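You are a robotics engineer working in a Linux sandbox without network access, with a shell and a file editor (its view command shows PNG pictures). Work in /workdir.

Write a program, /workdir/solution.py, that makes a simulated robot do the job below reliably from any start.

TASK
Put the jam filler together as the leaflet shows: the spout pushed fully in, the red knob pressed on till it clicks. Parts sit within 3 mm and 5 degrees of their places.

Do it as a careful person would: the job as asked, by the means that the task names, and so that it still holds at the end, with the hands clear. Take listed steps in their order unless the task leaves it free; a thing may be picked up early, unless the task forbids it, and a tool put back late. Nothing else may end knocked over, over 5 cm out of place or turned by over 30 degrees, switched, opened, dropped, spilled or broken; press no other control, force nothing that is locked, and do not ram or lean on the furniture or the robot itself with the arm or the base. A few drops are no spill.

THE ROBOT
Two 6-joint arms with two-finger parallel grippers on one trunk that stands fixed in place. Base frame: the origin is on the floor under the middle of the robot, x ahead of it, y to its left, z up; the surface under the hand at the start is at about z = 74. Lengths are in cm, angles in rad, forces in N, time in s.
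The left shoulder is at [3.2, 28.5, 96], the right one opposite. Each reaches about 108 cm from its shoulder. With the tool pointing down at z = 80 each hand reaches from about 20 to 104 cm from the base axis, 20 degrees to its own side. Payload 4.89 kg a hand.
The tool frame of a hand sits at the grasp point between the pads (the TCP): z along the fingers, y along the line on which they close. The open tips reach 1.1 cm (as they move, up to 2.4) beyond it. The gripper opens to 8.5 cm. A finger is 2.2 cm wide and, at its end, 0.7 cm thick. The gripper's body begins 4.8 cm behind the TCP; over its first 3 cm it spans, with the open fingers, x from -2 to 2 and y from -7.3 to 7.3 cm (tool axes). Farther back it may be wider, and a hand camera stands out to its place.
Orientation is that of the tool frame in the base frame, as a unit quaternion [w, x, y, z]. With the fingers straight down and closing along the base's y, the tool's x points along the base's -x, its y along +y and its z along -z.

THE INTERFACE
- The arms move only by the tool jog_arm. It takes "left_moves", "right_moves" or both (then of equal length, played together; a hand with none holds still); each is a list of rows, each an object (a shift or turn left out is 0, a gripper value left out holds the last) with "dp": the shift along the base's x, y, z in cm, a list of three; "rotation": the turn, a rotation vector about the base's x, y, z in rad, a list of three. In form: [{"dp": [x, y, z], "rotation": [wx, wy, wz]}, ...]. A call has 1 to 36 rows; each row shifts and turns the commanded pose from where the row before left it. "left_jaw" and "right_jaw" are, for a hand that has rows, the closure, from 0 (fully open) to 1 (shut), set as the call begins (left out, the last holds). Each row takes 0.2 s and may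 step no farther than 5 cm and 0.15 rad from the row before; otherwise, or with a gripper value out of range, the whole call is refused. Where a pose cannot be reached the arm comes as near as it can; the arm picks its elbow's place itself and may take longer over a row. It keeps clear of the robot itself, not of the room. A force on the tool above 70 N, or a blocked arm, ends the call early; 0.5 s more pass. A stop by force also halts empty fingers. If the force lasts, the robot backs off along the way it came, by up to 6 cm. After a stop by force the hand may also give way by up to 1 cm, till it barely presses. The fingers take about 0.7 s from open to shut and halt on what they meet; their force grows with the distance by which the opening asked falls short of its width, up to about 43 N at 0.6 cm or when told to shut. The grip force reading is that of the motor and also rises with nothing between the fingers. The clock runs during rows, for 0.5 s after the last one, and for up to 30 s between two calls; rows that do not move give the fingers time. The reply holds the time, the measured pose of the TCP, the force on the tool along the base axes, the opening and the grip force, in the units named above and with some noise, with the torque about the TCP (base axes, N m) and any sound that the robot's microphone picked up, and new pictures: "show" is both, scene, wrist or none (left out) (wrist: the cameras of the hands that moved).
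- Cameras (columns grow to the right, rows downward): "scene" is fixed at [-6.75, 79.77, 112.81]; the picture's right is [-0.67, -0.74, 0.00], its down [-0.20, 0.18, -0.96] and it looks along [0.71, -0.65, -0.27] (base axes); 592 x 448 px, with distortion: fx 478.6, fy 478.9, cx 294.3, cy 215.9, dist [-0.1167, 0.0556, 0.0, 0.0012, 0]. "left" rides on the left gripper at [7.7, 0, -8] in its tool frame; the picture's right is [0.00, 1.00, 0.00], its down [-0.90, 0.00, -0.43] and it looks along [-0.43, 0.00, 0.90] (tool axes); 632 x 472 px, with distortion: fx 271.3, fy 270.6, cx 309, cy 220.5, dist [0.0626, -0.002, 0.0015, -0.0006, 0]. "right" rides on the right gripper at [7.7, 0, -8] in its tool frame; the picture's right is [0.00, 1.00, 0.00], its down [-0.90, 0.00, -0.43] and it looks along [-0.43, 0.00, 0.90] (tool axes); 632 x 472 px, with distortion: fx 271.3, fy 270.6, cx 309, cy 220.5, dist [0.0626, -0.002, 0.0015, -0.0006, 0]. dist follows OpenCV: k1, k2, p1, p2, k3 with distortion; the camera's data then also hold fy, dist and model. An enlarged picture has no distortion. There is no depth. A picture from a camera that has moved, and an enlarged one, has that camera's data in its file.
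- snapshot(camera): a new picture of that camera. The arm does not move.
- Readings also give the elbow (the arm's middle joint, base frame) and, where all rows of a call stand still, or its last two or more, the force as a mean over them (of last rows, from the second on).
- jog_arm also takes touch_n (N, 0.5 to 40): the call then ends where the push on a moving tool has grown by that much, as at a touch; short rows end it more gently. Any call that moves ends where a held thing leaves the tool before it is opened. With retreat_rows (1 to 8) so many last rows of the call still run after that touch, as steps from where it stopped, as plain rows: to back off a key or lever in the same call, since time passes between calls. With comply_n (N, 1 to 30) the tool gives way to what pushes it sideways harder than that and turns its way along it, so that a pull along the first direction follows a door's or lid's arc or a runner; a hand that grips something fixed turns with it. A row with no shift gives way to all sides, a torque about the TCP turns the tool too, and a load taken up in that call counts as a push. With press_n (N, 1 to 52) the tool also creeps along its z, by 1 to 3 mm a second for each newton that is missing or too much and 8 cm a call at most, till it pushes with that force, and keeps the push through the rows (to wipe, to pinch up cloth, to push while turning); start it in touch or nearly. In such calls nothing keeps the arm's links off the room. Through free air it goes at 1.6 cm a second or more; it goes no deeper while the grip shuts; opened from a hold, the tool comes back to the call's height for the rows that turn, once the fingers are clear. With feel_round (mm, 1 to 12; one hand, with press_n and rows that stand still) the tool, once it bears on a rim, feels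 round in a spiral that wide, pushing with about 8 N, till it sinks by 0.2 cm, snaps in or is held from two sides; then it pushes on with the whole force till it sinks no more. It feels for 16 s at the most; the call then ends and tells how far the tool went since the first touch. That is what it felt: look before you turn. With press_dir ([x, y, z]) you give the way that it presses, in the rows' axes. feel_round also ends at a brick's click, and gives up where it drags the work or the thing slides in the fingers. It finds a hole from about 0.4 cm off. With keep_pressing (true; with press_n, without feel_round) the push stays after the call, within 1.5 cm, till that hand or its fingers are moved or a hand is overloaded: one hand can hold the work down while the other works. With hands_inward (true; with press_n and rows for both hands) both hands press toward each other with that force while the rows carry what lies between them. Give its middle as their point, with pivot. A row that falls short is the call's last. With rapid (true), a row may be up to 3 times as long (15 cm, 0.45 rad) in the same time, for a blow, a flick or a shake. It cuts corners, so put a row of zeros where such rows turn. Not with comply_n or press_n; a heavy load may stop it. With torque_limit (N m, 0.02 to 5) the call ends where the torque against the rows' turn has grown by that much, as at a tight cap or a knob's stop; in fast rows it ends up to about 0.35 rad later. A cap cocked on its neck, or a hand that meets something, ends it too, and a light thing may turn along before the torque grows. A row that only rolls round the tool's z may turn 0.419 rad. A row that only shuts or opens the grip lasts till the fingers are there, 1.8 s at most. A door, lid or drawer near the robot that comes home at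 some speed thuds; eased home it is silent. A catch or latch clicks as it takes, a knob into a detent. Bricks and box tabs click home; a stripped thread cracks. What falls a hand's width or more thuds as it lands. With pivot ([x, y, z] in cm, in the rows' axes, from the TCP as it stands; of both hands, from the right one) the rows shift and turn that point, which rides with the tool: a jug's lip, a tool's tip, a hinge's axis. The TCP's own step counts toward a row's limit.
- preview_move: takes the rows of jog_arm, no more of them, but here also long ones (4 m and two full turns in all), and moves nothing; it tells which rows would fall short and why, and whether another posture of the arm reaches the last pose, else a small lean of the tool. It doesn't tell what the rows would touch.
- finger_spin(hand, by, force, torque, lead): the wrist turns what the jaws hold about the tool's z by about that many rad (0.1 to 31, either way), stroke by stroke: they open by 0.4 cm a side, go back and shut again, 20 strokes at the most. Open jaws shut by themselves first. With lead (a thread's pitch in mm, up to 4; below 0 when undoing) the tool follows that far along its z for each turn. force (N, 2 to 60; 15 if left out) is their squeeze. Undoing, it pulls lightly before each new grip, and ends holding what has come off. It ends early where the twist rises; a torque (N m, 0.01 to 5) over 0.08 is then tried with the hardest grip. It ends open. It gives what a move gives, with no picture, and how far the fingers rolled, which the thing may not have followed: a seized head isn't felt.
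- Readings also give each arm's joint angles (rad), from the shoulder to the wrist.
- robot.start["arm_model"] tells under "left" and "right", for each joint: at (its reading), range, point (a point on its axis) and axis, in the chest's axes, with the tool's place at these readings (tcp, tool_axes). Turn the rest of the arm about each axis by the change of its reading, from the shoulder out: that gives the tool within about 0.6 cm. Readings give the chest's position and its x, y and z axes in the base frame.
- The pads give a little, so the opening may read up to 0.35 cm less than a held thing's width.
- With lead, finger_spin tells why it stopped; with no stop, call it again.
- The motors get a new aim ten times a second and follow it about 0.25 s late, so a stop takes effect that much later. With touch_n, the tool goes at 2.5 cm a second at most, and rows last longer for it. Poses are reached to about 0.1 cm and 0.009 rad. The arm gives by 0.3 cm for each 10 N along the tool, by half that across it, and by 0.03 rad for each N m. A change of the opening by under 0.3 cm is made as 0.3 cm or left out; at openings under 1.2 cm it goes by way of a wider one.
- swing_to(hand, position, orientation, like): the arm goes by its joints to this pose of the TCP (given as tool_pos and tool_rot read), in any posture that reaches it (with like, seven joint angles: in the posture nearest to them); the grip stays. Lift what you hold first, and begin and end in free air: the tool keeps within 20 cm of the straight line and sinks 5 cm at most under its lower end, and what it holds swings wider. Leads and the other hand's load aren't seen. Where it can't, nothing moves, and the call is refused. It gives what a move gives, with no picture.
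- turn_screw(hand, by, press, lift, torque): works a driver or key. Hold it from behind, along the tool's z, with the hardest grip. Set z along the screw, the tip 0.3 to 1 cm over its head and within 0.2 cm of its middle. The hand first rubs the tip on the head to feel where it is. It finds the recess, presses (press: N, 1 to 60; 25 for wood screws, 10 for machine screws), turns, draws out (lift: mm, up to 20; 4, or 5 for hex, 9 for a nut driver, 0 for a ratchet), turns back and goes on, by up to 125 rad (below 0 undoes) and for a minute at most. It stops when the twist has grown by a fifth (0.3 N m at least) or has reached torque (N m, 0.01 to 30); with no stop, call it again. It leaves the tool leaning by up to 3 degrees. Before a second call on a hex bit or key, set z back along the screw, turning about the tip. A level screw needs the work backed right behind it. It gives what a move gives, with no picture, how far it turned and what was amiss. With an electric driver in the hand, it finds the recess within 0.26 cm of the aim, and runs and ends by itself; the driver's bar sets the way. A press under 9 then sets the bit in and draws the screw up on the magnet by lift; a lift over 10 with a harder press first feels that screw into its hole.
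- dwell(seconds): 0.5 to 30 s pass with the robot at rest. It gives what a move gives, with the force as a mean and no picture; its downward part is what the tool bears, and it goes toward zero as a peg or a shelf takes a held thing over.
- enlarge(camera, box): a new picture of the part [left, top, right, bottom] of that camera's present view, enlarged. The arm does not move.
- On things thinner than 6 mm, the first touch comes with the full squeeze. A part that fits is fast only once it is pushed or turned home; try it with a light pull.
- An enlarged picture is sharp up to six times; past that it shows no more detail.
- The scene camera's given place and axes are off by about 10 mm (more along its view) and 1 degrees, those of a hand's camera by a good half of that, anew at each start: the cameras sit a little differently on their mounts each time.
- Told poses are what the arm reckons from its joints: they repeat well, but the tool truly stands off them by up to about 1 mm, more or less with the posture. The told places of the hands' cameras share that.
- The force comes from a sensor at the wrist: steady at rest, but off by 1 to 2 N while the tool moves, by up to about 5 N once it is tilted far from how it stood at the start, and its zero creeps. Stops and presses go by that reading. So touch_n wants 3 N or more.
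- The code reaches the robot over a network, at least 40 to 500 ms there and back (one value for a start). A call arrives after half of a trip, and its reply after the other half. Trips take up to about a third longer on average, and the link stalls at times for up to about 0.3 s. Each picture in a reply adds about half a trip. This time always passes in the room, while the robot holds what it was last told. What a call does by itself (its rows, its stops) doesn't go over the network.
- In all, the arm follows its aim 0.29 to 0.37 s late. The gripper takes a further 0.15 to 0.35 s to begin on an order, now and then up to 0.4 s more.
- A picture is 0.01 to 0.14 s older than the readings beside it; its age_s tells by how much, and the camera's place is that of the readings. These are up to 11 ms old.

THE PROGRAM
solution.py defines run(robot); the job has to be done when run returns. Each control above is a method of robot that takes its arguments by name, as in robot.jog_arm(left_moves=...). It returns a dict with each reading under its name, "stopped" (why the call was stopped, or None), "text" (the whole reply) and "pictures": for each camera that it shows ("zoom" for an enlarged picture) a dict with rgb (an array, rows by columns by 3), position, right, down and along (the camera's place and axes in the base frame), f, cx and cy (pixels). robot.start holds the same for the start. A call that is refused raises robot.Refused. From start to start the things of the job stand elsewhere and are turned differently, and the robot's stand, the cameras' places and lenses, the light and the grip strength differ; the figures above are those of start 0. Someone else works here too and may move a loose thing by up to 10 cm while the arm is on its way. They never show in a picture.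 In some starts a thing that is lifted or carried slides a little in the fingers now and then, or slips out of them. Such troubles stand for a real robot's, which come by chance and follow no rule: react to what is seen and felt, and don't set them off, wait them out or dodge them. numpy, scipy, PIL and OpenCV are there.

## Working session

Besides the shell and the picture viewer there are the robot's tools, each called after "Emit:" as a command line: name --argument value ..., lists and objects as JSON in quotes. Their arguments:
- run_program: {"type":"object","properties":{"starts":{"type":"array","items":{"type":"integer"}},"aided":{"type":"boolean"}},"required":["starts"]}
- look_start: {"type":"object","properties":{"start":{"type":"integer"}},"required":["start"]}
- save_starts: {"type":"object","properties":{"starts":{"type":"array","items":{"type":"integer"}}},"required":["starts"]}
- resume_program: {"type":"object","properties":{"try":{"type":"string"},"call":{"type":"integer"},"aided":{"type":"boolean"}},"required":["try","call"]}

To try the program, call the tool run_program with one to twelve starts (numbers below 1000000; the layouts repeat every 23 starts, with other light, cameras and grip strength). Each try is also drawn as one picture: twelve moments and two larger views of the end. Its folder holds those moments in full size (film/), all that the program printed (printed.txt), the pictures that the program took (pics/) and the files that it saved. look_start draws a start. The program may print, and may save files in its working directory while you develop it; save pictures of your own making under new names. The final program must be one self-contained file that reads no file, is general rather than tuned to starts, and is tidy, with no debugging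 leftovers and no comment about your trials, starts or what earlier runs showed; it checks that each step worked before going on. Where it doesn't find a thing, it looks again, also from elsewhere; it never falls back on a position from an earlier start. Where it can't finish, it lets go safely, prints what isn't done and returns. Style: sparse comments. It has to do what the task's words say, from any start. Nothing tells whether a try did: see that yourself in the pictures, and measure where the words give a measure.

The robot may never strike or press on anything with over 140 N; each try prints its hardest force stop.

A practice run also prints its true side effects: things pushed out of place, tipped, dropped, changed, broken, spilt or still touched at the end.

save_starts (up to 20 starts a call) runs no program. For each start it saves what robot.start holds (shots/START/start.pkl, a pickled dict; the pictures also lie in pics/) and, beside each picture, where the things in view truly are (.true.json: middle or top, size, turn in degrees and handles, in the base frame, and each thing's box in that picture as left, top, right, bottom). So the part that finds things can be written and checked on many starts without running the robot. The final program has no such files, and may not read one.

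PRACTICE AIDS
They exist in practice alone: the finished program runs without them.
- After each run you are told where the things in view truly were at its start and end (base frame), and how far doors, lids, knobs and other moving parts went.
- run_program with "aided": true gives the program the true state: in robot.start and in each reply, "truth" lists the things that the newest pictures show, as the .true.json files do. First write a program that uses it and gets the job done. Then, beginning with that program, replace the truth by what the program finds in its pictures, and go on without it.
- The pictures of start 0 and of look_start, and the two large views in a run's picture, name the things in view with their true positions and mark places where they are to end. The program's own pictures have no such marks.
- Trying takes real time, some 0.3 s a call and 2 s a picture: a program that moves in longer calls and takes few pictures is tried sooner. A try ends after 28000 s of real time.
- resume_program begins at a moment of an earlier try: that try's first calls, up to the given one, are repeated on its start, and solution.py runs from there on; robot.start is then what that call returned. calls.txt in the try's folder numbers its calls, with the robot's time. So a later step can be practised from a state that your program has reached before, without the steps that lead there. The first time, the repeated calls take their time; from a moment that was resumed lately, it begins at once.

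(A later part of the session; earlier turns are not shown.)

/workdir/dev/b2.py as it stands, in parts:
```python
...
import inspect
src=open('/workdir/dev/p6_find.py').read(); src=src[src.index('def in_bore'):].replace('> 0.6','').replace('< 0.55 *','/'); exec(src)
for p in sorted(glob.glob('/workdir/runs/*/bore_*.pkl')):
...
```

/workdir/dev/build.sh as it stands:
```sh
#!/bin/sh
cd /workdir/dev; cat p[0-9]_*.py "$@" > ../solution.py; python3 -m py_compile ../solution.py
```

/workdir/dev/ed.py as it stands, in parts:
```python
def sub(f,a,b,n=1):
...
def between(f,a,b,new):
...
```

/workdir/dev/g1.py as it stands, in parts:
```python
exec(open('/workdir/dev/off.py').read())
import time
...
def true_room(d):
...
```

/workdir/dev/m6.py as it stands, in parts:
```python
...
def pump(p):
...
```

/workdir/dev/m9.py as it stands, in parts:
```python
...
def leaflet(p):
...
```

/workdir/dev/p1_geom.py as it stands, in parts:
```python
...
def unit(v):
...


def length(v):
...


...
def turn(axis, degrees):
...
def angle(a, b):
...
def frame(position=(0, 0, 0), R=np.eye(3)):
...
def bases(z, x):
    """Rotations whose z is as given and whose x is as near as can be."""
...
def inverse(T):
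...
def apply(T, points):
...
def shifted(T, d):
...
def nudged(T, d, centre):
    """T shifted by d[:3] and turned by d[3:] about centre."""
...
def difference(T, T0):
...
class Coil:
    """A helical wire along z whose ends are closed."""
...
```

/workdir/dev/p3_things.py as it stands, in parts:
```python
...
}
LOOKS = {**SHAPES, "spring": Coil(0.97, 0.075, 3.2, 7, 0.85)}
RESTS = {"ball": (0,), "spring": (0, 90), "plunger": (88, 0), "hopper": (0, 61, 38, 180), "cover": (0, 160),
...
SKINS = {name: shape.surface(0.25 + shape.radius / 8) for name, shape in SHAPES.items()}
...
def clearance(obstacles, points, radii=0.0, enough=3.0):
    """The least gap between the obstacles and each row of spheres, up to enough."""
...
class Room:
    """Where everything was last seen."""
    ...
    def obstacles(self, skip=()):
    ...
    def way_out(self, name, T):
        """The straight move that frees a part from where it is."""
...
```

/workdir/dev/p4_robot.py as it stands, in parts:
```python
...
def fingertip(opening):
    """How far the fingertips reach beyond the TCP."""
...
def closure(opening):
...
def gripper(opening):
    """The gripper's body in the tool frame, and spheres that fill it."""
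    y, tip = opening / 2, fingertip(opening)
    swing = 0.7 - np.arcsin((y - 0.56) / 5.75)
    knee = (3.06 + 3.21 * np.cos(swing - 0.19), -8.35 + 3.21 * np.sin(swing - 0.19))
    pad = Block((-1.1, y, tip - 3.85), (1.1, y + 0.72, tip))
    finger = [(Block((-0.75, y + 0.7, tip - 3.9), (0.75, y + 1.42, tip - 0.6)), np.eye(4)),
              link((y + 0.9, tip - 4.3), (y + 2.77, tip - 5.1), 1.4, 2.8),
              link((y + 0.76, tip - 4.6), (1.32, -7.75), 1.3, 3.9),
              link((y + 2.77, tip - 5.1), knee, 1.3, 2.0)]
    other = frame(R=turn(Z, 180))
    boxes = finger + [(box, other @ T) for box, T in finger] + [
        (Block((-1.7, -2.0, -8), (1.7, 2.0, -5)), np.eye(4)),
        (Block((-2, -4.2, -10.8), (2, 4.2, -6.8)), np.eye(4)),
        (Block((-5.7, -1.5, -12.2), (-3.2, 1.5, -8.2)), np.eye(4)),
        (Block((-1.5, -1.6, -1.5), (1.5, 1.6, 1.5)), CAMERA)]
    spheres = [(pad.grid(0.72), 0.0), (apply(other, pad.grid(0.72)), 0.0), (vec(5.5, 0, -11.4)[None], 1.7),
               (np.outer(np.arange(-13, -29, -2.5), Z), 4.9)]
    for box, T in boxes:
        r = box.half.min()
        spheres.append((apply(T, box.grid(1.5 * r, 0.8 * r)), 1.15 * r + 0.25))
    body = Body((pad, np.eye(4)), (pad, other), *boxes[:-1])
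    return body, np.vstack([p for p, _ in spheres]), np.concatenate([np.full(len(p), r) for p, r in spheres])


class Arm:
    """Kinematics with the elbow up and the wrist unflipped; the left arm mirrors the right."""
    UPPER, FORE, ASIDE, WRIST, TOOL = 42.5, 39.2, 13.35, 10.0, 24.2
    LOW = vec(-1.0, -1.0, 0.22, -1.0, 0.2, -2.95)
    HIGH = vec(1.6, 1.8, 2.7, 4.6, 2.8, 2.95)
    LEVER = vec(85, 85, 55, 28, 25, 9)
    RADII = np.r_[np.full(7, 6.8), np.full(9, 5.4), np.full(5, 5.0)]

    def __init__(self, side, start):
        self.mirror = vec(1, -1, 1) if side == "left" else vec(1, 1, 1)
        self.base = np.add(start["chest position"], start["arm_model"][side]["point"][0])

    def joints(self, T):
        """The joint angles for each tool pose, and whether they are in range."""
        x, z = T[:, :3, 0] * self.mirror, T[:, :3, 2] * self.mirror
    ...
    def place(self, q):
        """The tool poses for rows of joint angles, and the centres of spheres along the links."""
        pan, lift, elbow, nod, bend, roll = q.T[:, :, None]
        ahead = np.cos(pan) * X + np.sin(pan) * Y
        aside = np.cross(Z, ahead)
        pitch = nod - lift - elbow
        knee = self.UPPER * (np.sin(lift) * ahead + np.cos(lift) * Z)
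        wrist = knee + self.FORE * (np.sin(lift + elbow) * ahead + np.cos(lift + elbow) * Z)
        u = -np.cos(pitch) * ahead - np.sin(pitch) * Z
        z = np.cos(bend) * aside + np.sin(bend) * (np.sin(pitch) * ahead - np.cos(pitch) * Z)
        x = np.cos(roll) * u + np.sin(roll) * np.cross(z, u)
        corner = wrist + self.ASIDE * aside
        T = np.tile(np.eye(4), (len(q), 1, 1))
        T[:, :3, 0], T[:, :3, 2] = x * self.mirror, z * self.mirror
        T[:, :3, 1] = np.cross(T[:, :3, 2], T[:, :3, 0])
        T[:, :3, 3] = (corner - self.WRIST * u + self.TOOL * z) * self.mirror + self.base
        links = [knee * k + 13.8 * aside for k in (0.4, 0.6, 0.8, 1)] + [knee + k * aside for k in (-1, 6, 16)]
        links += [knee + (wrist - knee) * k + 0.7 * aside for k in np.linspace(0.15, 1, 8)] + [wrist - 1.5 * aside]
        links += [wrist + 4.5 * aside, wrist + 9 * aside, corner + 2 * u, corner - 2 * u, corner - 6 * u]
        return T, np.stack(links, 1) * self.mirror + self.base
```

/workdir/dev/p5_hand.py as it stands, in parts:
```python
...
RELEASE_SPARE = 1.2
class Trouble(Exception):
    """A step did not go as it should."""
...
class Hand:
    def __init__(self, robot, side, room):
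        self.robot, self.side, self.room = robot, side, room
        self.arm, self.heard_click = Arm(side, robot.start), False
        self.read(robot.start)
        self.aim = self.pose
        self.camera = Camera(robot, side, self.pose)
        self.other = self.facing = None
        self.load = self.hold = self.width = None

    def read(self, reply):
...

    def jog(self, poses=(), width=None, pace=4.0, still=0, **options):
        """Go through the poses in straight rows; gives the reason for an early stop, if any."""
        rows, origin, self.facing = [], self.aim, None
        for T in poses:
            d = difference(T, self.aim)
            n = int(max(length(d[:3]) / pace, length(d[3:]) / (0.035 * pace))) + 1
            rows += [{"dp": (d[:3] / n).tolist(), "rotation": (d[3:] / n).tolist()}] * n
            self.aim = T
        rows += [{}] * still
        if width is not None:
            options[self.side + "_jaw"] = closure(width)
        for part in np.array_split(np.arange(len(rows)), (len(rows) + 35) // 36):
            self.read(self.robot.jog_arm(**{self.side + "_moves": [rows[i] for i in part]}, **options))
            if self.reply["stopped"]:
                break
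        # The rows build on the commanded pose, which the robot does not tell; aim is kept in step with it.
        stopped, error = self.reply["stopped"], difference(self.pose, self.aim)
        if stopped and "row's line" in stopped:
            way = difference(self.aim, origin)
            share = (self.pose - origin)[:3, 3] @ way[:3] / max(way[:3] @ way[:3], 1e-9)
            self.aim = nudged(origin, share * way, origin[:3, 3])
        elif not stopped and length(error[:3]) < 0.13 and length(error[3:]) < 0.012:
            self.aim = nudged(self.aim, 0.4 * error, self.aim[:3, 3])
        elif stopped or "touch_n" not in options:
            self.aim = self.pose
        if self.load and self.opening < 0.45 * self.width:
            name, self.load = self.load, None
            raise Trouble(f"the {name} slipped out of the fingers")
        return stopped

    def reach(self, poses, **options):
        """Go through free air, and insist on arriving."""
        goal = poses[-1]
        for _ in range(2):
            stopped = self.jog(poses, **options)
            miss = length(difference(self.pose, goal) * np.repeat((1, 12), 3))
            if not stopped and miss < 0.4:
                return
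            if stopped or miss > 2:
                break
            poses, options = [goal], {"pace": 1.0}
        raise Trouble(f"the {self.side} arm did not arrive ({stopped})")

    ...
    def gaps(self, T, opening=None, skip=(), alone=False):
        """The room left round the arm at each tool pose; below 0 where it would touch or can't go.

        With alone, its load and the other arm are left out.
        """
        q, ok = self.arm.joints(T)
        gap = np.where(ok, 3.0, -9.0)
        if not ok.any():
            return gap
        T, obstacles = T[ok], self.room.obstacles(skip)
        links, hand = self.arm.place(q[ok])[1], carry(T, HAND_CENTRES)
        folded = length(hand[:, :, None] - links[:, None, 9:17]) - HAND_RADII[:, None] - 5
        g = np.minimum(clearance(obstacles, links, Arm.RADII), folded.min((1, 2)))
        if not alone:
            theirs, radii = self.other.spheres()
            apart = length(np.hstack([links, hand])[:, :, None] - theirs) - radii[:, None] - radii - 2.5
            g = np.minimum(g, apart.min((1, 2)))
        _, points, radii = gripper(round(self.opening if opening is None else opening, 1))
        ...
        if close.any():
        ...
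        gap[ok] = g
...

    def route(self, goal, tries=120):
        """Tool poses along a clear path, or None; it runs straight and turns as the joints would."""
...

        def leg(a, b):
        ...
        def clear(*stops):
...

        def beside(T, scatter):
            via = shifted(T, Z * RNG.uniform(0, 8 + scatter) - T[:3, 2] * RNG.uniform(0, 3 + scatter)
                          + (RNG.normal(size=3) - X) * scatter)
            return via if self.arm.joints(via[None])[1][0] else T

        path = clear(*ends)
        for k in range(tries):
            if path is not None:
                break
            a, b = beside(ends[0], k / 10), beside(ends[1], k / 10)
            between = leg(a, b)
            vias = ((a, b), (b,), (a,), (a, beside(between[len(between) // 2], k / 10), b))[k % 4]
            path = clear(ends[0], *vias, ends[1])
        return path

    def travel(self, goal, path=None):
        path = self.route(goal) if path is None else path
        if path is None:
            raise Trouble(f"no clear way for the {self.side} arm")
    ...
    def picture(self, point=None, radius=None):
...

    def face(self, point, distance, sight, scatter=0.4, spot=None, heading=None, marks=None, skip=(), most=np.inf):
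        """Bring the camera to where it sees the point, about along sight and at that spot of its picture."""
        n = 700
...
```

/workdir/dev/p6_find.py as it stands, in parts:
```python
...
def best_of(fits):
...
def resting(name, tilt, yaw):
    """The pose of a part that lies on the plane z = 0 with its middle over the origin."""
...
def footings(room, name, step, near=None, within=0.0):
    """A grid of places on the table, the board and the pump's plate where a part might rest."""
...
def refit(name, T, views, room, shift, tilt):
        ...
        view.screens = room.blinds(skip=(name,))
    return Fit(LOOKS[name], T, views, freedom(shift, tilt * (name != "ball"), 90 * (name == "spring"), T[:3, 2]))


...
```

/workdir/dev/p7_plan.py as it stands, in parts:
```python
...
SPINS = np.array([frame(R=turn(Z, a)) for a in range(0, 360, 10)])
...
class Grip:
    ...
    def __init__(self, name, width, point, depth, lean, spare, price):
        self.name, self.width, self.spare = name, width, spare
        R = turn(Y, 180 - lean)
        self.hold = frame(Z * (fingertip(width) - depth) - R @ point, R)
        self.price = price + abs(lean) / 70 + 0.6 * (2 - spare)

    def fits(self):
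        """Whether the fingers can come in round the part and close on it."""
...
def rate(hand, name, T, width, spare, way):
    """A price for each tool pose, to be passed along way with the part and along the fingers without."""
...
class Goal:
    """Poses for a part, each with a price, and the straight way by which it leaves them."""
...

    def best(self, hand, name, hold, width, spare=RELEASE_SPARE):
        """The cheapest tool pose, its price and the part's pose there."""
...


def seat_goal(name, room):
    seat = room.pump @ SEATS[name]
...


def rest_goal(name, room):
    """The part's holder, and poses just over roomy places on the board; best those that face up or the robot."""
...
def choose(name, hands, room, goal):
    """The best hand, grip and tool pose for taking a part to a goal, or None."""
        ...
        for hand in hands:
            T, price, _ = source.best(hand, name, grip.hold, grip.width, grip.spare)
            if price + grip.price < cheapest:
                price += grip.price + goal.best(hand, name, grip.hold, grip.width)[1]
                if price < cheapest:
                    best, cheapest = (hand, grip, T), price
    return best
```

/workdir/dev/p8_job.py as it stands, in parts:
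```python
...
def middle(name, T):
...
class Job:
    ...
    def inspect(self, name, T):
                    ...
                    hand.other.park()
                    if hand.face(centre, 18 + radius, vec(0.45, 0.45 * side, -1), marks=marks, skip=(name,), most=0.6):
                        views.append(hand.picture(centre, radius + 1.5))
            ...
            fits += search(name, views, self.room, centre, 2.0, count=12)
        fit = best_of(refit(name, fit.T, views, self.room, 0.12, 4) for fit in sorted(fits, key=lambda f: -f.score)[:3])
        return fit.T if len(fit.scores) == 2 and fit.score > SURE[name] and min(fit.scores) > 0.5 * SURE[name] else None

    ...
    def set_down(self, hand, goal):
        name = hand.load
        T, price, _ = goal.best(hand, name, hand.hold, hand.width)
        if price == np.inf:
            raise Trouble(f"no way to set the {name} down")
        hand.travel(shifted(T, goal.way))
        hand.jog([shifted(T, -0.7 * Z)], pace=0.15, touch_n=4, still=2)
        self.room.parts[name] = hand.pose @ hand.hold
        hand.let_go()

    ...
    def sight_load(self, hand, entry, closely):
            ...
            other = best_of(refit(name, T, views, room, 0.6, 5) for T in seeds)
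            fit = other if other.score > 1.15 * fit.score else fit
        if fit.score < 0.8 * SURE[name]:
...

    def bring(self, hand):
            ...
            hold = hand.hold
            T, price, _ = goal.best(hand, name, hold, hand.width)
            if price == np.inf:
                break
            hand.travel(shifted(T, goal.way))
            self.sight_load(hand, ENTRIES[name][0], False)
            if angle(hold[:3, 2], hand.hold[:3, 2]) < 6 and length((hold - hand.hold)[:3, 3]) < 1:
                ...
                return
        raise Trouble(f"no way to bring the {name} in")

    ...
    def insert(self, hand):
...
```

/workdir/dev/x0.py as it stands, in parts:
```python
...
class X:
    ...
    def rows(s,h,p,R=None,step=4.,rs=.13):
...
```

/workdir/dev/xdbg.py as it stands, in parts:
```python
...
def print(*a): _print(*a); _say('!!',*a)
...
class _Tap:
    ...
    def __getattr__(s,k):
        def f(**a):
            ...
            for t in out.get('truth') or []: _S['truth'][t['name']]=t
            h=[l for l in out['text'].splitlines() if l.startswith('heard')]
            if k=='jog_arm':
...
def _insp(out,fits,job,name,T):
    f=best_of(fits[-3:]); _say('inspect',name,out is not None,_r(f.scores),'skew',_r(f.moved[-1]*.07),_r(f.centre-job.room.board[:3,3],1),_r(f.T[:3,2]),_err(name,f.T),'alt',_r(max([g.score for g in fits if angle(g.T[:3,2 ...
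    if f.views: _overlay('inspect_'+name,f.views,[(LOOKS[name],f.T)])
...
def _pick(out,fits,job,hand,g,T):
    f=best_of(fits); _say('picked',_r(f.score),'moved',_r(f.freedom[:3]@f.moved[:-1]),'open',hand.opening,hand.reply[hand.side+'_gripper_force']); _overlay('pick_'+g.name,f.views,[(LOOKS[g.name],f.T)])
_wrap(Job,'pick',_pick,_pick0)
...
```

```bash
cd /workdir; cat dev/ed.py; cat > /tmp/e.py <<'EOF'
import sys; sys.path.insert(0,'/workdir/dev')
from ed import sub, between
P='/workdir/dev/'
sub(P+'p3_things.py','Coil(0.97, 0.075, 3.2, 7, 0.85)','Coil(0.925, 0.083, 3.2, 7, 0.85)')
sub(P+'p6_find.py','90 * (name == "spring"), T[:3, 2]))','35 * (name == "spring"), T[:3, 2]))')
# arm links
sub(P+'p4_robot.py','np.full(9, 5.4), np.full(5, 5.0)]','np.full(9, 5.4), np.full(7, 5.0)]')
sub(P+'p4_robot.py','''corner - 2 * u, corner - 6 * u]
''','''corner - 2 * u, corner - 6 * u]
        links += [corner - self.WRIST * u + k * z for k in (-2, 2)]
''')
sub(P+'p4_robot.py','np.arange(-13, -29, -2.5)','np.arange(-13, -21, -2.5)')
f=P+'p5_hand.py'
sub(f,'''        self.other = self.facing = None
''','''        self.other = self.facing = None
        self.berth = 2.2
''')
s=open(f).read()
a=s.index("    def jog(self"); b=s.index("    def reach(self")
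s=s[:a]+'''    def send(self, poses, pace, still=0, **options):
        rows, origin, self.facing = [], self.aim, None
        for T in poses:
            d = difference(T, self.aim)
            n = int(max(length(d[:3]) / pace, length(d[3:]) / (0.035 * pace))) + 1
            rows += [{"dp": (d[:3] / n).tolist(), "rotation": (d[3:] / n).tolist()}] * n
            self.aim = T
        rows += [{}] * still
        for part in np.array_split(np.arange(len(rows)), (len(rows) + 35) // 36):
            self.read(self.robot.jog_arm(**{self.side + "_moves": [rows[i] for i in part]}, **options))
            stopped = "leant" if "leant on" in self.reply["text"] else self.reply["stopped"]
            if stopped:
                break
        # The rows build on the commanded pose, which the robot does not tell; aim is kept in step with it.
        error = difference(self.pose, self.aim)
        if stopped and "row's line" in stopped:
            way = difference(self.aim, origin)
            share = (self.pose - origin)[:3, 3] @ way[:3] / max(way[:3] @ way[:3], 1e-9)
            self.aim = nudged(origin, share * way, origin[:3, 3])
        elif not stopped and length(error[:3]) < 0.13 and length(error[3:]) < 0.012:
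            self.aim = nudged(self.aim, 0.4 * error, self.aim[:3, 3])
        elif stopped or "touch_n" not in options:
            self.aim = self.pose
        return stopped

    def jog(self, poses=(), width=None, pace=4.0, **options):
        """Go through the poses in straight rows; gives the reason for an early stop, if any."""
        if width is not None:
            options[self.side + "_jaw"] = closure(width)
        stopped = self.send(poses, pace, **options)
        if self.load and self.opening < 0.45 * self.width:
            name, T, self.load = self.load, self.pose @ self.hold, None
            self.room.parts[name] = shifted(T, Z * (self.room.board[2, 3] - apply(T, SKINS[name])[:, 2].min()))
            mishap = f"the {name} slipped out of the fingers"
        elif stopped == "leant":
            self.berth += 1
            mishap = f"the {self.side} arm touched something"
        else:
            return stopped
        self.send([shifted(self.aim, 4 * Z - 2 * self.aim[:3, 2])], 1.0, touch_n=8)
        raise Trouble(mishap)

'''+s[b:]
open(f,'w').write(s)
sub(f,'clearance(obstacles, links, Arm.RADII)','clearance(obstacles, links, Arm.RADII + self.berth)')
sub(f,'''    def route(self, goal, tries=120):''','''    def route(self, goal, tries=160):''')
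sub(f,'''            via = shifted(T, Z * RNG.uniform(0, 8 + scatter) - T[:3, 2] * RNG.uniform(0, 3 + scatter)
                          + (RNG.normal(size=3) - X) * scatter)''','''            via = shifted(T, Z * RNG.uniform(0, min(8 + 6 * scatter, 28)) - T[:3, 2] * RNG.uniform(0, 3 + scatter)
                          + (RNG.normal(size=3) - X) * scatter * RNG.random())''')
sub(f,'''    def face(self, point, distance, sight, scatter=0.4, spot=None, heading=None, marks=None, skip=(), most=np.inf):
        """Bring the camera to where it sees the point, about along sight and at that spot of its picture."""''',
'''    def face(self, point, distance, sight, scatter=0.4, spot=None, heading=None, marks=None, skip=(), most=np.inf,
             unlike=()):
        """Bring the camera to where it sees the point, about along sight and at that spot of its picture.

        At most that share of the marks may be hidden, and the sight must differ from that of the unlike views.
        """''')
sub(f,'''        q, ok = self.arm.joints(T)
        price = length(''','''        q, ok = self.arm.joints(T)
        for view in unlike:
            ok &= angle(sights, point - view.eye) > 28
        price = length(''')
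f=P+'p7_plan.py'
s=open(f).read()
a=s.index("    def best(self, hand"); b=s.index("def seat_goal")
s=s[:a]+'''    def ranked(self, hand, name, hold, width, spare=RELEASE_SPARE):
        """The tool poses and their prices, cheapest first."""
        T = self.poses @ inverse(frame(hold[:3, 3], bases(hold[:3, 2], np.cross(Y, hold[:3, 2]))))
        price = rate(hand, name, T, width, spare, self.way) + self.prices
        return T[price.argsort()], np.sort(price)

    def approach(self, hand):
        """Carry the load to where its straight way begins; gives the tool pose at the way's end."""
        poses, prices = self.ranked(hand, hand.load, hand.hold, hand.width)
        for T in poses[prices < np.inf][:12:2]:
            path = hand.route(shifted(T, self.way), 80)
            if path is not None:
                hand.travel(shifted(T, self.way), path)
                return T
        raise Trouble(f"no clear way for the {hand.load}")


'''+s[b:]
open(f,'w').write(s)
sub(f,'''            T, price, _ = source.best(hand, name, grip.hold, grip.width, grip.spare)
            if price + grip.price < cheapest:
                price += grip.price + goal.best(hand, name, grip.hold, grip.width)[1]
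                if price < cheapest:
                    best, cheapest = (hand, grip, T), price''','''            T, prices = source.ranked(hand, name, grip.hold, grip.width, grip.spare)
            if prices[0] + grip.price < cheapest:
                price = prices[0] + grip.price + goal.ranked(hand, name, grip.hold, grip.width)[1][0]
                if price < cheapest:
                    best, cheapest = (hand, grip, T[0]), price''')
f=P+'p8_job.py'
sub(f,'''                    if hand.face(centre, 18 + radius, vec(0.45, 0.45 * side, -1), marks=marks, skip=(name,), most=0.6):''',
'''                    sight = vec(0.45, 0.45 * side, -1)
                    if hand.face(centre, 18 + radius, sight, marks=marks, skip=(name,), most=0.6, unlike=views):''')
sub(f,'''        fit = best_of(refit(name, fit.T, views, self.room, 0.12, 4) for fit in sorted(fits, key=lambda f: -f.score)[:3])
''','''        for count in (3, 1):
            fits.sort(key=lambda fit: -fit.score)
            fits += [refit(name, fit.T @ spin, views, self.room, 0.12, 4)
                     for fit in fits[:count] for spin in SPINS[::6 if name == "spring" else 36]]
        fit = best_of(fits)
''')
sub(f,'''        name = hand.load
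        T, price, _ = goal.best(hand, name, hand.hold, hand.width)
        if price == np.inf:
            raise Trouble(f"no way to set the {name} down")
        hand.travel(shifted(T, goal.way))
        hand.jog([shifted(T, -0.7 * Z)], pace=0.15, touch_n=4, still=2)
        self.room.parts[name] = hand.pose @ hand.hold''','''        hand.jog([shifted(goal.approach(hand), -0.7 * Z)], pace=0.15, touch_n=4, still=2)
        self.room.parts[hand.load] = hand.pose @ hand.hold''')
sub(f,'''            fit = other if other.score > 1.15 * fit.score else fit''','''            if other.score > max(1.15 * fit.score, 0.4) and other.count > 0.6 * fit.count:
                fit = other''')
sub(f,'''            T, price, _ = goal.best(hand, name, hold, hand.width)
            if price == np.inf:
                break
            hand.travel(shifted(T, goal.way))
''','''            goal.approach(hand)
''')
sub(f,'''        raise Trouble(f"no way to bring the {name} in")''','''        raise Trouble(f"the {name} keeps sliding in the fingers")''')
sub(f,'''            R = turn(Y, 180 - lean)
            hold = frame((-np.sign(lean), 0, fingertip(0)), R)
            T, price, _ = Goal(frame(top) @ SPINS, np.zeros(len(SPINS)), 3 * Z).best(hand, "knob", hold, 0, 0)
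            options.append((price + abs(lean) / 20, hand, T))''','''            hold = frame((-np.sign(lean), 0, fingertip(0)), turn(Y, 180 - lean))
            T, prices = Goal(frame(top) @ SPINS, np.zeros(len(SPINS)), 3 * Z).ranked(hand, "knob", hold, 0, 0)
            options.append((prices[0] + abs(lean) / 20, hand, T[0]))''')
sub(P+'xdbg.py','f=best_of(fits[-3:]);','f=best_of(fits);')
sub(P+'xdbg.py',"h=[l for l in out['text'].splitlines() if l.startswith('heard')]","h=[l for l in out['text'].splitlines() if l.startswith(('heard','the ','hardest'))]")
EOF
python3 /tmp/e.py; dev/build.sh xdbg.py; cat dev/g1.py; grep -n "\.best(" dev/p*.py
```

```text
def sub(f,a,b,n=1):
    s=open(f).read(); assert s.count(a)>=1,(f,a); assert n is None or s.count(a)==n,(f,a,s.count(a)); open(f,'w').write(s.replace(a,b))
def between(f,a,b,new):
    s=open(f).read(); i=s.index(a); j=s.index(b,i) if b else len(s); open(f,'w').write(s[:i]+new+s[j:])
exec(open('/workdir/dev/off.py').read())
import time
st=pickle.load(open('/workdir/shots/0/start.pkl','rb'))
class Rb: start=st
def true_room(d):
    fn=d+'/room.pkl'
    room,truth,vs,sv=load_survey(d)
    if os.path.exists(fn): room.leaflet,room.parts=pickle.load(open(fn,'rb')); return room
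    room.leaflet=find_leaflet(vs[2:]+sv[:1],room.board).T
    for k in HOLDERS: room.parts[k]=room.board@HOLDERS[k]
    for k in ('cover','knob','hopper','spring'):
        t=truth[NAMES[k]]; c=np.array(t['centre'])
        if t['tilt']<3: room.parts[k]=along(c-SHAPES[k].centre,Z)
        else:
            fs=[f for f in search(k,vs,room,c,2) if abs(angle(f.T[:3,2],Z)-t['tilt'])<20]
            a=fs[0].T[:3,2]; a=unit(a*(1,1,0))*np.sin(np.radians(t['tilt']))+Z*np.cos(np.radians(t['tilt']))
            room.parts[k]=along(c-a*SHAPES[k].centre[2],a)
    pickle.dump((room.leaflet,room.parts),open(fn,'wb')); return room
def show(plan,goal,name):
    h,g,T=plan; P,price,_=goal.best(h,name,g.hold,g.width)
    a=g.hold[:3,2]
    return f"{name}:{h.side[0]} w{g.width} th{np.degrees(np.arctan2(a[0],-a[2])):.0f} sp{g.spare:.0f} p{g.price:.1f} pick{angle(T[:3,2],-Z):.0f} place{angle(P[:3,2],-Z):.0f}/{price:.1f}"
if __name__=='__main__':
  for d in sys.argv[1:]:
    room=true_room(d); L,R=Hand(Rb,'left',room),Hand(Rb,'right',room); L.other,R.other=R,L
    out=[]
    for name in SHAPES:
        t0=time.time(); goal=seat_goal(name,room); plan=choose(name,(L,R),room,goal)
        if plan: out+=[show(plan,goal,name)+f' {time.time()-t0:.0f}s']*(plan[1].price>.5 or d[-2:]=='t1')
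        else:
            goal=rest_goal(name,room); plan=choose(name,(L,R),room,goal)
            out.append('REGRASP '+(show(plan,goal,name) if plan else name+' NONE')+f' {time.time()-t0:.0f}s')
            if plan:
                h,g,T=plan; P=goal.best(h,name,g.hold,g.width)[2]; room.parts[name]=P; goal=seat_goal(name,room); plan=choose(name,(L,R),room,goal)
                out.append(f'AT {np.round(P[:3,3]-room.board[:3,3])} {np.round(P[:3,2],1)} THEN '+(show(plan,goal,name) if plan else 'NONE'))
        room.parts[name]=room.pump@SEATS[name]
    print(d[-7:],int(d.split('start')[1])%23,' | '.join(out),flush=True)
```

```bash
cd /workdir; ls -d runs/017* runs/018* | tr '\n' ' '; cat > dev/g4.py <<'EOF'
exec(open('/workdir/dev/g1.py').read().split("def show")[0])
def home(h): h.load=None; h.opening=8.5; h.pose=h.aim=frame(h.arm.base + h.arm.mirror * (34, 10, 12), DOWN)
def travel(self,goal,path=None):
    path=self.route(goal) if path is None else path
    if path is None: raise Trouble('no route')
    self.pose=self.aim=goal
Hand.travel=travel
def do(plan,goal,name,room):
    h,g,T=plan; a=g.hold[:3,2]; s=f"{name}:{h.side[0]} w{g.width} th{np.degrees(np.arctan2(a[0],-a[2])):.0f} sp{g.spare:.0f} p{g.price:.1f}"
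    try:
        h.opening=g.width+g.spare; h.travel(shifted(T,-g.spare*RUN_UP*T[:3,2]))
        way=room.way_out(name,room.parts[name]); del room.parts[name]; h.pose=h.aim=shifted(T,way); h.load,h.hold,h.width,h.opening=name,g.hold,g.width,g.width
        P=goal.approach(h); room.parts[name]=P@g.hold; h.load=None; h.pose=h.aim=shifted(P,-3.6*P[:3,2]); h.opening+=1.2
        if goal.way[2]!=4: room.parts[name]=room.pump@SEATS[name]
        h.travel(frame(h.arm.base + h.arm.mirror * (34, 10, 12), DOWN))
    except Trouble as e: s+=' FAIL '+str(e)
    home(h); return s
for d in sys.argv[1:]:
    room=true_room(d); L,R=Hand(Rb,'left',room),Hand(Rb,'right',room); L.other,R.other=R,L; home(L); home(R)
    out=[]; t0=time.time()
    for name in SHAPES:
        for k in range(3):
            goal=seat_goal(name,room); plan=choose(name,(L,R),room,goal)
            if plan:
                s=do(plan,goal,name,room); out+=[s]*(plan[1].price>.9 or 'FAIL' in s or k>0); break
            goal=rest_goal(name,room); plan=choose(name,(L,R),room,goal)
            if not plan: out.append(name+' NONE'); break
            out.append('REGRASP '+do(plan,goal,name,room))
        room.parts[name]=room.pump@SEATS[name]
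    print(int(d.split('start')[1])%23,f'{time.time()-t0:.0f}s',' | '.join(out),flush=True)
EOF
export OMP_NUM_THREADS=1; ls -d runs/017* runs/018* > /tmp/l; (python3 -W ignore dev/g4.py $(sed -n '1~2p' /tmp/l) > /tmp/o1 2>&1 & python3 -W ignore dev/g4.py $(sed -n '2~2p' /tmp/l) > /tmp/o2 2>&1; wait); cat /tmp/o1 /tmp/o2 | sort -n
```

```text
runs/017_start1 runs/017_start10 runs/017_start3 runs/017_start6 runs/017_start7 runs/017_start8 runs/018_start48 runs/018_start57 runs/018_start58 runs/018_start59 runs/018_start60 runs/018_start61 runs/018_start62 runs/018_start63 runs/018_start65 runs/018_start66 runs/018_start68 1 15s 
2 13s hopper:r w4.12 th80 sp2 p1.5 FAIL no route
3 17s spring:r w2.1 th70 sp2 p1.4
6 11s 
7 12s 
8 17s hopper:r w4.12 th80 sp2 p1.1 FAIL no route
10 20s knob:r w3.6 th-10 sp2 p0.9
11 15s 
12 31s hopper:r w4.12 th80 sp2 p1.5 FAIL no route | REGRASP knob:r w3.6 th150 sp2 p2.5 | knob:r w3.6 th-30 sp2 p0.4
13 13s 
14 15s 
15 19s spring:r w2.1 th75 sp2 p1.9 | hopper:r w4.12 th80 sp2 p1.1 FAIL no route
16 19s knob NONE
17 45s hopper:r w4.12 th80 sp2 p1.5 FAIL no route | REGRASP knob:r w3.6 th150 sp2 p2.1 | knob:l w3.6 th40 sp2 p0.6
19 14s 
20 10s 
22 11s 
```

```bash
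cd /workdir; cat > dev/g5.py <<'EOF'
exec(open('/workdir/dev/g4.py').read().split("for d in sys.argv")[0])
def travel(self,goal,path=None):
    path=self.route(goal) if path is None else path
    if path is None:
        ends=np.array([self.aim,goal]); print('fail',self.gaps(ends).round(2),self.arm.joints(ends)[0].round(2).tolist(),ends[:,:3,3].round(1).tolist(),ends[:,:3,2].round(1).tolist())
        raise Trouble('no route')
    self.pose=self.aim=goal
Hand.travel=travel
for d,name in (('runs/017_start8','hopper'),('runs/018_start58','hopper')):
    room=true_room(d); L,R=Hand(Rb,'left',room),Hand(Rb,'right',room); L.other,R.other=R,L; home(L); home(R)
    for n in list(SHAPES)[:list(SHAPES).index(name)]: room.parts[n]=room.pump@SEATS[n]
    goal=seat_goal(name,room); plan=choose(name,(L,R),room,goal); print(do(plan,goal,name,room))
d,name='runs/018_start62','knob'
room=true_room(d); L,R=Hand(Rb,'left',room),Hand(Rb,'right',room); L.other,R.other=R,L; home(L); home(R)
for n in list(SHAPES)[:5]: room.parts[n]=room.pump@SEATS[n]
print(room.parts['knob'].round(2),room.pump[:3,3],room.leaflet[:3,3])
for b in (2.2,1.6,1.0,0):
    L.berth=R.berth=b; plan=choose(name,(L,R),room,rest_goal(name,room))
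    if plan:
        h,g,T=plan; links=h.arm.place(h.arm.joints(T[None])[0])[1][0]
        print(b,h.side,g.price,T[:3,2].round(2),h.arm.joints(T[None])[0].round(2),np.round([clearance(room.obstacles(('knob',)),p[None,None],r,9.)[0] for p,r in zip(links,Arm.RADII)],1))
    else: print(b,None)
EOF
python3 -W ignore dev/g5.py
```

```text
fail [0.51 3.  ] [[-0.05, 1.36, 0.4, 0.61, 0.43, 0.39], [-0.1, -0.39, 2.04, 1.65, 1.57, -0.1]] [[82.6, -10.5, 84.4], [40.0, -32.0, 108.0]] [[-0.3, 0.9, -0.2], [0.0, 0.0, -1.0]]
hopper:r w4.12 th80 sp2 p1.1 FAIL no route
fail [0.67 3.  ] [[-0.2, 1.15, 0.84, 0.86, 0.41, 0.42], [-0.1, -0.39, 2.04, 1.65, 1.57, -0.1]] [[81.9, -21.1, 84.5], [40.0, -32.0, 108.0]] [[-0.2, 1.0, -0.2], [0.0, 0.0, -1.0]]
hopper:r w4.12 th80 sp2 p1.5 FAIL no route
[[ 0.81  0.   -0.59 90.01]
 [-0.23 -0.92 -0.32  3.6 ]
 [-0.54  0.4  -0.74 76.85]
 [ 0.    0.    0.    1.  ]] [ 76.03191896 -11.04464488  75.23390535] [76.44969182 39.25065605 74.03390535]
2.2 None
1.6 right 1.8571428571428572 [ 0.05  0.18 -0.98] [[ 0.31  1.35  0.36  1.81  1.41 -0.3 ]] [9.  9.  9.  9.  9.  9.  9.  9.  9.  9.  9.  7.9 5.4 3.7 4.2 5.2 2.4 1.8 2.5 4.6 6.8 9.  8.5]
1.0 right 1.8571428571428572 [ 0.12  0.07 -0.99] [[ 0.35  1.34  0.39  1.87  1.55 -0.15]] [9.  9.  9.  9.  9.  9.  9.  9.  9.  9.  9.  7.6 4.2 2.1 2.1 3.5 1.5 2.3 4.5 5.6 7.6 9.  9. ]
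0 right 1.8571428571428572 [ 0.12  0.07 -0.99] [[ 0.35  1.34  0.39  1.87  1.55 -0.15]] [9.  9.  9.  9.  9.  9.  9.  9.  9.  9.  9.  7.6 4.2 2.1 2.1 3.5 1.5 2.3 4.5 5.6 7.6 9.  9. ]
```

```bash
cd /workdir; cat > /tmp/x.py <<'EOF'

def run(robot):
    room=Room(); room.board=room.pump=frame((76.05,-6.08,75.17))
    class C: 
        def __init__(s,*a): pass
    globals()['Camera']=C
    h=Hand(robot,'right',room); pin=vec(76,-6,94.6); arm=h.arm
    def pose(a,s,up):
        def f(x):
            q=np.r_[x,x[1]+x[2]+.9,np.pi/2,0][None]; L=arm.place(q)[1][0]
            aside=np.cross(Z,vec(np.cos(x[0]),np.sin(x[0]),0)); w=L[14]-.7*aside; fore=unit(L[14]-L[13]); n=np.cross(fore,aside)
            return w+a*fore+s*aside-up*n-pin
        r=least_squares(f,[.4,1.1,.8],bounds=([-1,0,.25],[1,1.7,2])); x=r.x
        return arm.place(np.r_[x,x[1]+x[2]+.9,np.pi/2,0][None])[0][0], r.cost
    h.send([shifted(h.aim,12*Z)],2,2); h.send([pose(0,0,14)[0]],2,2)
    for a,s in [(0,-8),(0,-6),(0,-3),(0,0),(0,3),(0,6),(0,9),(0,13),(0,17),(0,19),(3,0),(5,0),(5,4),(-5,0),(-5,4),(-5,7),(-5,-4),(-5,13),(-7,13)]:
        T,c=pose(a,s,8.5)
        if c>.01: print(a,s,'far'); continue
        h.send([T],2,2); hit=None
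        for up in np.arange(7.5,.9,-.5):
            h.send([pose(a,s,up)[0]],.3,2,touch_n=20)
            lines=[l for l in h.reply['text'].splitlines() if 'leant' in l]; dz=h.pose[2,3]-pose(a,s,up)[0][2,3]
            if lines or dz>.25: hit=(up,round(dz,2),lines); break
        print(a,s,hit); h.send([pose(a,s,9)[0]],1,2)
EOF
cat dev/p[1-5]_*.py /tmp/x.py > solution.py
```

```text
(no output)
```

Emit:
resume_program --try "022_start148" --call 179 --aided true

```text
start 148: the program ran to its end; ended at 732 s after 144 calls; force stops 0; side effects: none; picture: runs/024_start148/film.png
truly, at the start (base frame, cm): valve ball middle [64.0, 7.0, 77.0], turned -90.0 degrees; return spring middle [63.4, -14.8, 76.8], turned -53.0 degrees; plunger middle [79.0, 6.0, 81.5], turned -90.0 degrees; jam hopper middle [77.2, -20.4, 79.2], turned 179.0 degrees; hopper cover middle [63.3, -32.9, 76.4], turned -78.0 degrees; filling spout middle [62.5, -4.9, 77.2], turned 174.0 degrees; palm knob middle [85.7, 7.0, 75.5], turned -45.0 degrees; filler pump middle [74.5, -6.0, 79.5], turned -90.0 degrees; filler board middle [71.5, -6.0, 75.7], turned -90.0 degrees; leaflet middle [68.1, 45.4, 87.3], turned -91.0 degrees
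truly, at the end (base frame, cm): plunger middle [76.0, -6.0, 88.3], turned -99.0 degrees; jam hopper middle [76.0, -6.0, 86.2], turned 172.0 degrees; hopper cover middle [76.0, -5.9, 90.9], turned -48.0 degrees; filling spout middle [62.6, -4.9, 77.2], turned 180.0 degrees; palm knob middle [85.7, 7.0, 75.5], turned -45.0 degrees; small piece of dough middle [108.1, 10.0, 74.9]; small ridged block middle [111.4, 2.6, 74.6], turned -115.0 degrees; filler pump middle [74.5, -6.0, 79.5], turned -90.0 degrees; salt bag middle [103.7, 34.5, 75.6], turned -62.0 degrees; filler board middle [71.5, -6.0, 75.7], turned -90.0 degrees; batch of dough middle [122.7, 11.3, 76.7]; red plastic tray middle [122.4, 11.1, 75.9], turned -91.0 degrees; steel tray middle [112.5, -14.5, 76.1], turned -91.0 degrees; leaflet middle [68.1, 45.4, 87.3], turned -91.0 degrees; salt bag middle [101.9, 44.2, 75.6], turned -80.0 degrees; clear plastic tub middle [113.9, 40.4, 77.0], turned -90.0 degrees
0 -8 None
0 -6 (np.float64(1.5), np.float64(0.28), ['the right forearm leant on something, up to 9 N'])
0 -3 (np.float64(4.5), np.float64(0.17), ['the right forearm leant on something, up to 7 N'])
0 0 (np.float64(5.5), np.float64(0.55), ['the right forearm leant on something, up to 17 N'])
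0 3 (np.float64(5.5), np.float64(0.1), ['the right forearm leant on something, up to 6 N'])
0 6 (np.float64(3.5), np.float64(0.36), ['the right forearm leant on something, up to 14 N'])
0 9 (np.float64(3.5), np.float64(0.67), ['the right forearm leant on something, up to 22 N'])
0 13 (np.float64(6.0), np.float64(0.3), ['the right forearm leant on something, up to 10 N'])
0 17 (np.float64(2.5), np.float64(0.4), ['the right forearm leant on something, up to 12 N'])
0 19 (np.float64(2.0), np.float64(0.08), ['the right forearm leant on something, up to 7 N'])
3 0 (np.float64(5.5), np.float64(0.24), ['the right forearm leant on something, up to 11 N'])
5 0 (np.float64(4.0), np.float64(0.55), ['the right forearm leant on something, up to 16 N'])
5 4 None
-5 0 far
-5 4 far
-5 7 far
-5 -4 far
-5 13 far
-7 13 far
```

```bash
cd /workdir; cat > /tmp/e.py <<'EOF'
import sys; sys.path.insert(0,'/workdir/dev')
from ed import sub, between
P='/workdir/dev/'
f=P+'p4_robot.py'
sub(f,'np.r_[np.full(7, 6.8), np.full(9, 5.4), np.full(7, 5.0)]','np.r_[np.full(7, 7.0), np.full(9, 6.2), np.full(7, 4.8)]')
sub(f,'for k in np.linspace(0.15, 1, 8)] + [wrist - 1.5 * aside]','for k in np.linspace(0.15, 1.03, 9)]')
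f=P+'p5_hand.py'
sub(f,'self.berth = 2.2','self.berth = 1.0')
sub(f,'HAND_RADII[:, None] - 5\n','HAND_RADII[:, None] - 5.5\n')
between(f,'        def beside(T, scatter):','    def travel(self','''        def beside(T, scatter):
            """Stops that lead away from T: perhaps back along the fingers, then perhaps up and aside."""
            back = shifted(T, -T[:3, 2] * max(0, RNG.uniform(-3, 8 + scatter)))
            aside = (RNG.normal(size=3) - X) * scatter * RNG.random()
            up = shifted(back, Z * RNG.uniform(0, min(8 + 5 * scatter, 25)) + aside)
            return [stop for stop in (back, up)[:1 + (RNG.random() < 0.7)] if self.arm.joints(stop[None])[1][0]]

        path = clear(*ends)
        for k in range(tries):
            if path is not None:
                break
            away, back = beside(ends[0], k / 10), beside(ends[1], k / 10)[::-1]
            line = leg(*ends)
            vias = (away + back, back, away, away + beside(line[len(line) // 2], k / 10)[-1:] + back)[k % 4]
            path = clear(ends[0], *vias, ends[1])
        return path

''')
EOF
python3 /tmp/e.py; export OMP_NUM_THREADS=1; (python3 -W ignore dev/g4.py $(sed -n '1~2p' /tmp/l) > /tmp/o1 2>&1 & python3 -W ignore dev/g4.py $(sed -n '2~2p' /tmp/l) > /tmp/o2 2>&1; wait); cat /tmp/o1 /tmp/o2 | sort -n
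```

```text
1 14s 
2 8s hopper:r w4.12 th80 sp2 p1.5
3 16s spring:r w2.1 th70 sp2 p1.4
6 10s 
7 10s 
8 10s hopper:r w4.12 th80 sp2 p1.1
10 15s knob:r w3.6 th10 sp2 p0.9
11 9s 
12 22s hopper:r w4.12 th80 sp2 p1.5 | REGRASP knob:r w3.6 th150 sp2 p2.5 | knob:r w3.6 th-70 sp2 p1.0
13 9s 
14 11s 
15 11s spring:r w2.1 th75 sp2 p1.9 | hopper:r w4.12 th80 sp2 p1.1
16 36s REGRASP knob:r w3.6 th130 sp2 p1.9 | knob:l w3.6 th40 sp2 p0.6
17 44s hopper:r w4.12 th80 sp2 p1.5 | REGRASP knob:r w3.6 th150 sp2 p2.1 | knob:r w3.6 th30 sp2 p0.4
19 14s 
20 13s 
22 12s 
```

```bash
cd /workdir; dev/build.sh xdbg.py; cat > dev/g6.py <<'EOF'
exec(open('/workdir/dev/g4.py').read().split("for d in sys.argv")[0])
rng=np.random.default_rng(int(sys.argv[1]))
for it in range(int(sys.argv[2])):
    room=Room(); room.surveyed=True
    room.board=room.pump=frame((rng.choice((76,81,86)),rng.choice((-6,-11,-16)),75.2)); room.leaflet=room.board@frame((rng.uniform(-8,1),51,-1.2),turn(Z,rng.uniform(-7,7)))
    name,tilt=[('knob',0),('knob',137),('knob',137),('knob',90),('hopper',0),('hopper',61),('hopper',61),('cover',0),('spring',0),('spring',90),('spout',90),('plunger',88),('ball',0),('hopper',180),('knob',180),('cover',160)][it%16]
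    names=list(SHAPES); k=names.index(name)
    for n in names[:k]: room.parts[n]=room.pump@SEATS[n]
    for n in names[k+1:]:
        if n in HOLDERS: room.parts[n]=room.board@HOLDERS[n]
    spots=footings(room,name,1.0); rel=spots-room.board[:3,3]; spots=spots[(rel[:,0]>-15)&(rel[:,0]<15)&(rel[:,1]>-30)&(rel[:,1]<29)&(rel[:,2]<.5)]
    while True:
        T=shifted(resting(name,tilt,rng.uniform(0,360)),spots[rng.integers(len(spots))])
        if clearance(room.obstacles(),(apply(T,SKINS[name])+.25*Z)[None])[0]>.2 and clearance([o for o in room.obstacles() if o[0] not in (BOARD,SURROUNDS)],apply(T,SKINS[name])[None])[0]>1: break
    room.parts[name]=T; L,R=Hand(Rb,'left',room),Hand(Rb,'right',room); L.other,R.other=R,L; home(L); home(R)
    out=[]; t0=time.time(); ok=False
    for k in range(3):
        goal=seat_goal(name,room); plan=choose(name,(L,R),room,goal)
        if plan: s=do(plan,goal,name,room); out.append(s); ok='FAIL' not in s; break
        goal=rest_goal(name,room); plan=choose(name,(L,R),room,goal)
        if not plan: out.append('NONE'); break
        out.append('RE '+do(plan,goal,name,room))
        if 'FAIL' in out[-1]: break
    print('ok ' if ok else 'BAD',name,tilt,room.board[:2,3],(middle(name,T)-room.board[:3,3]).round(0),T[:3,2].round(1),f'{time.time()-t0:.0f}s',' | '.join(out),flush=True)
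EOF
export OMP_NUM_THREADS=1; nohup python3 -W ignore dev/g6.py 1 192 > /tmp/mc1 2>&1 &
```

```text
(no output)
```

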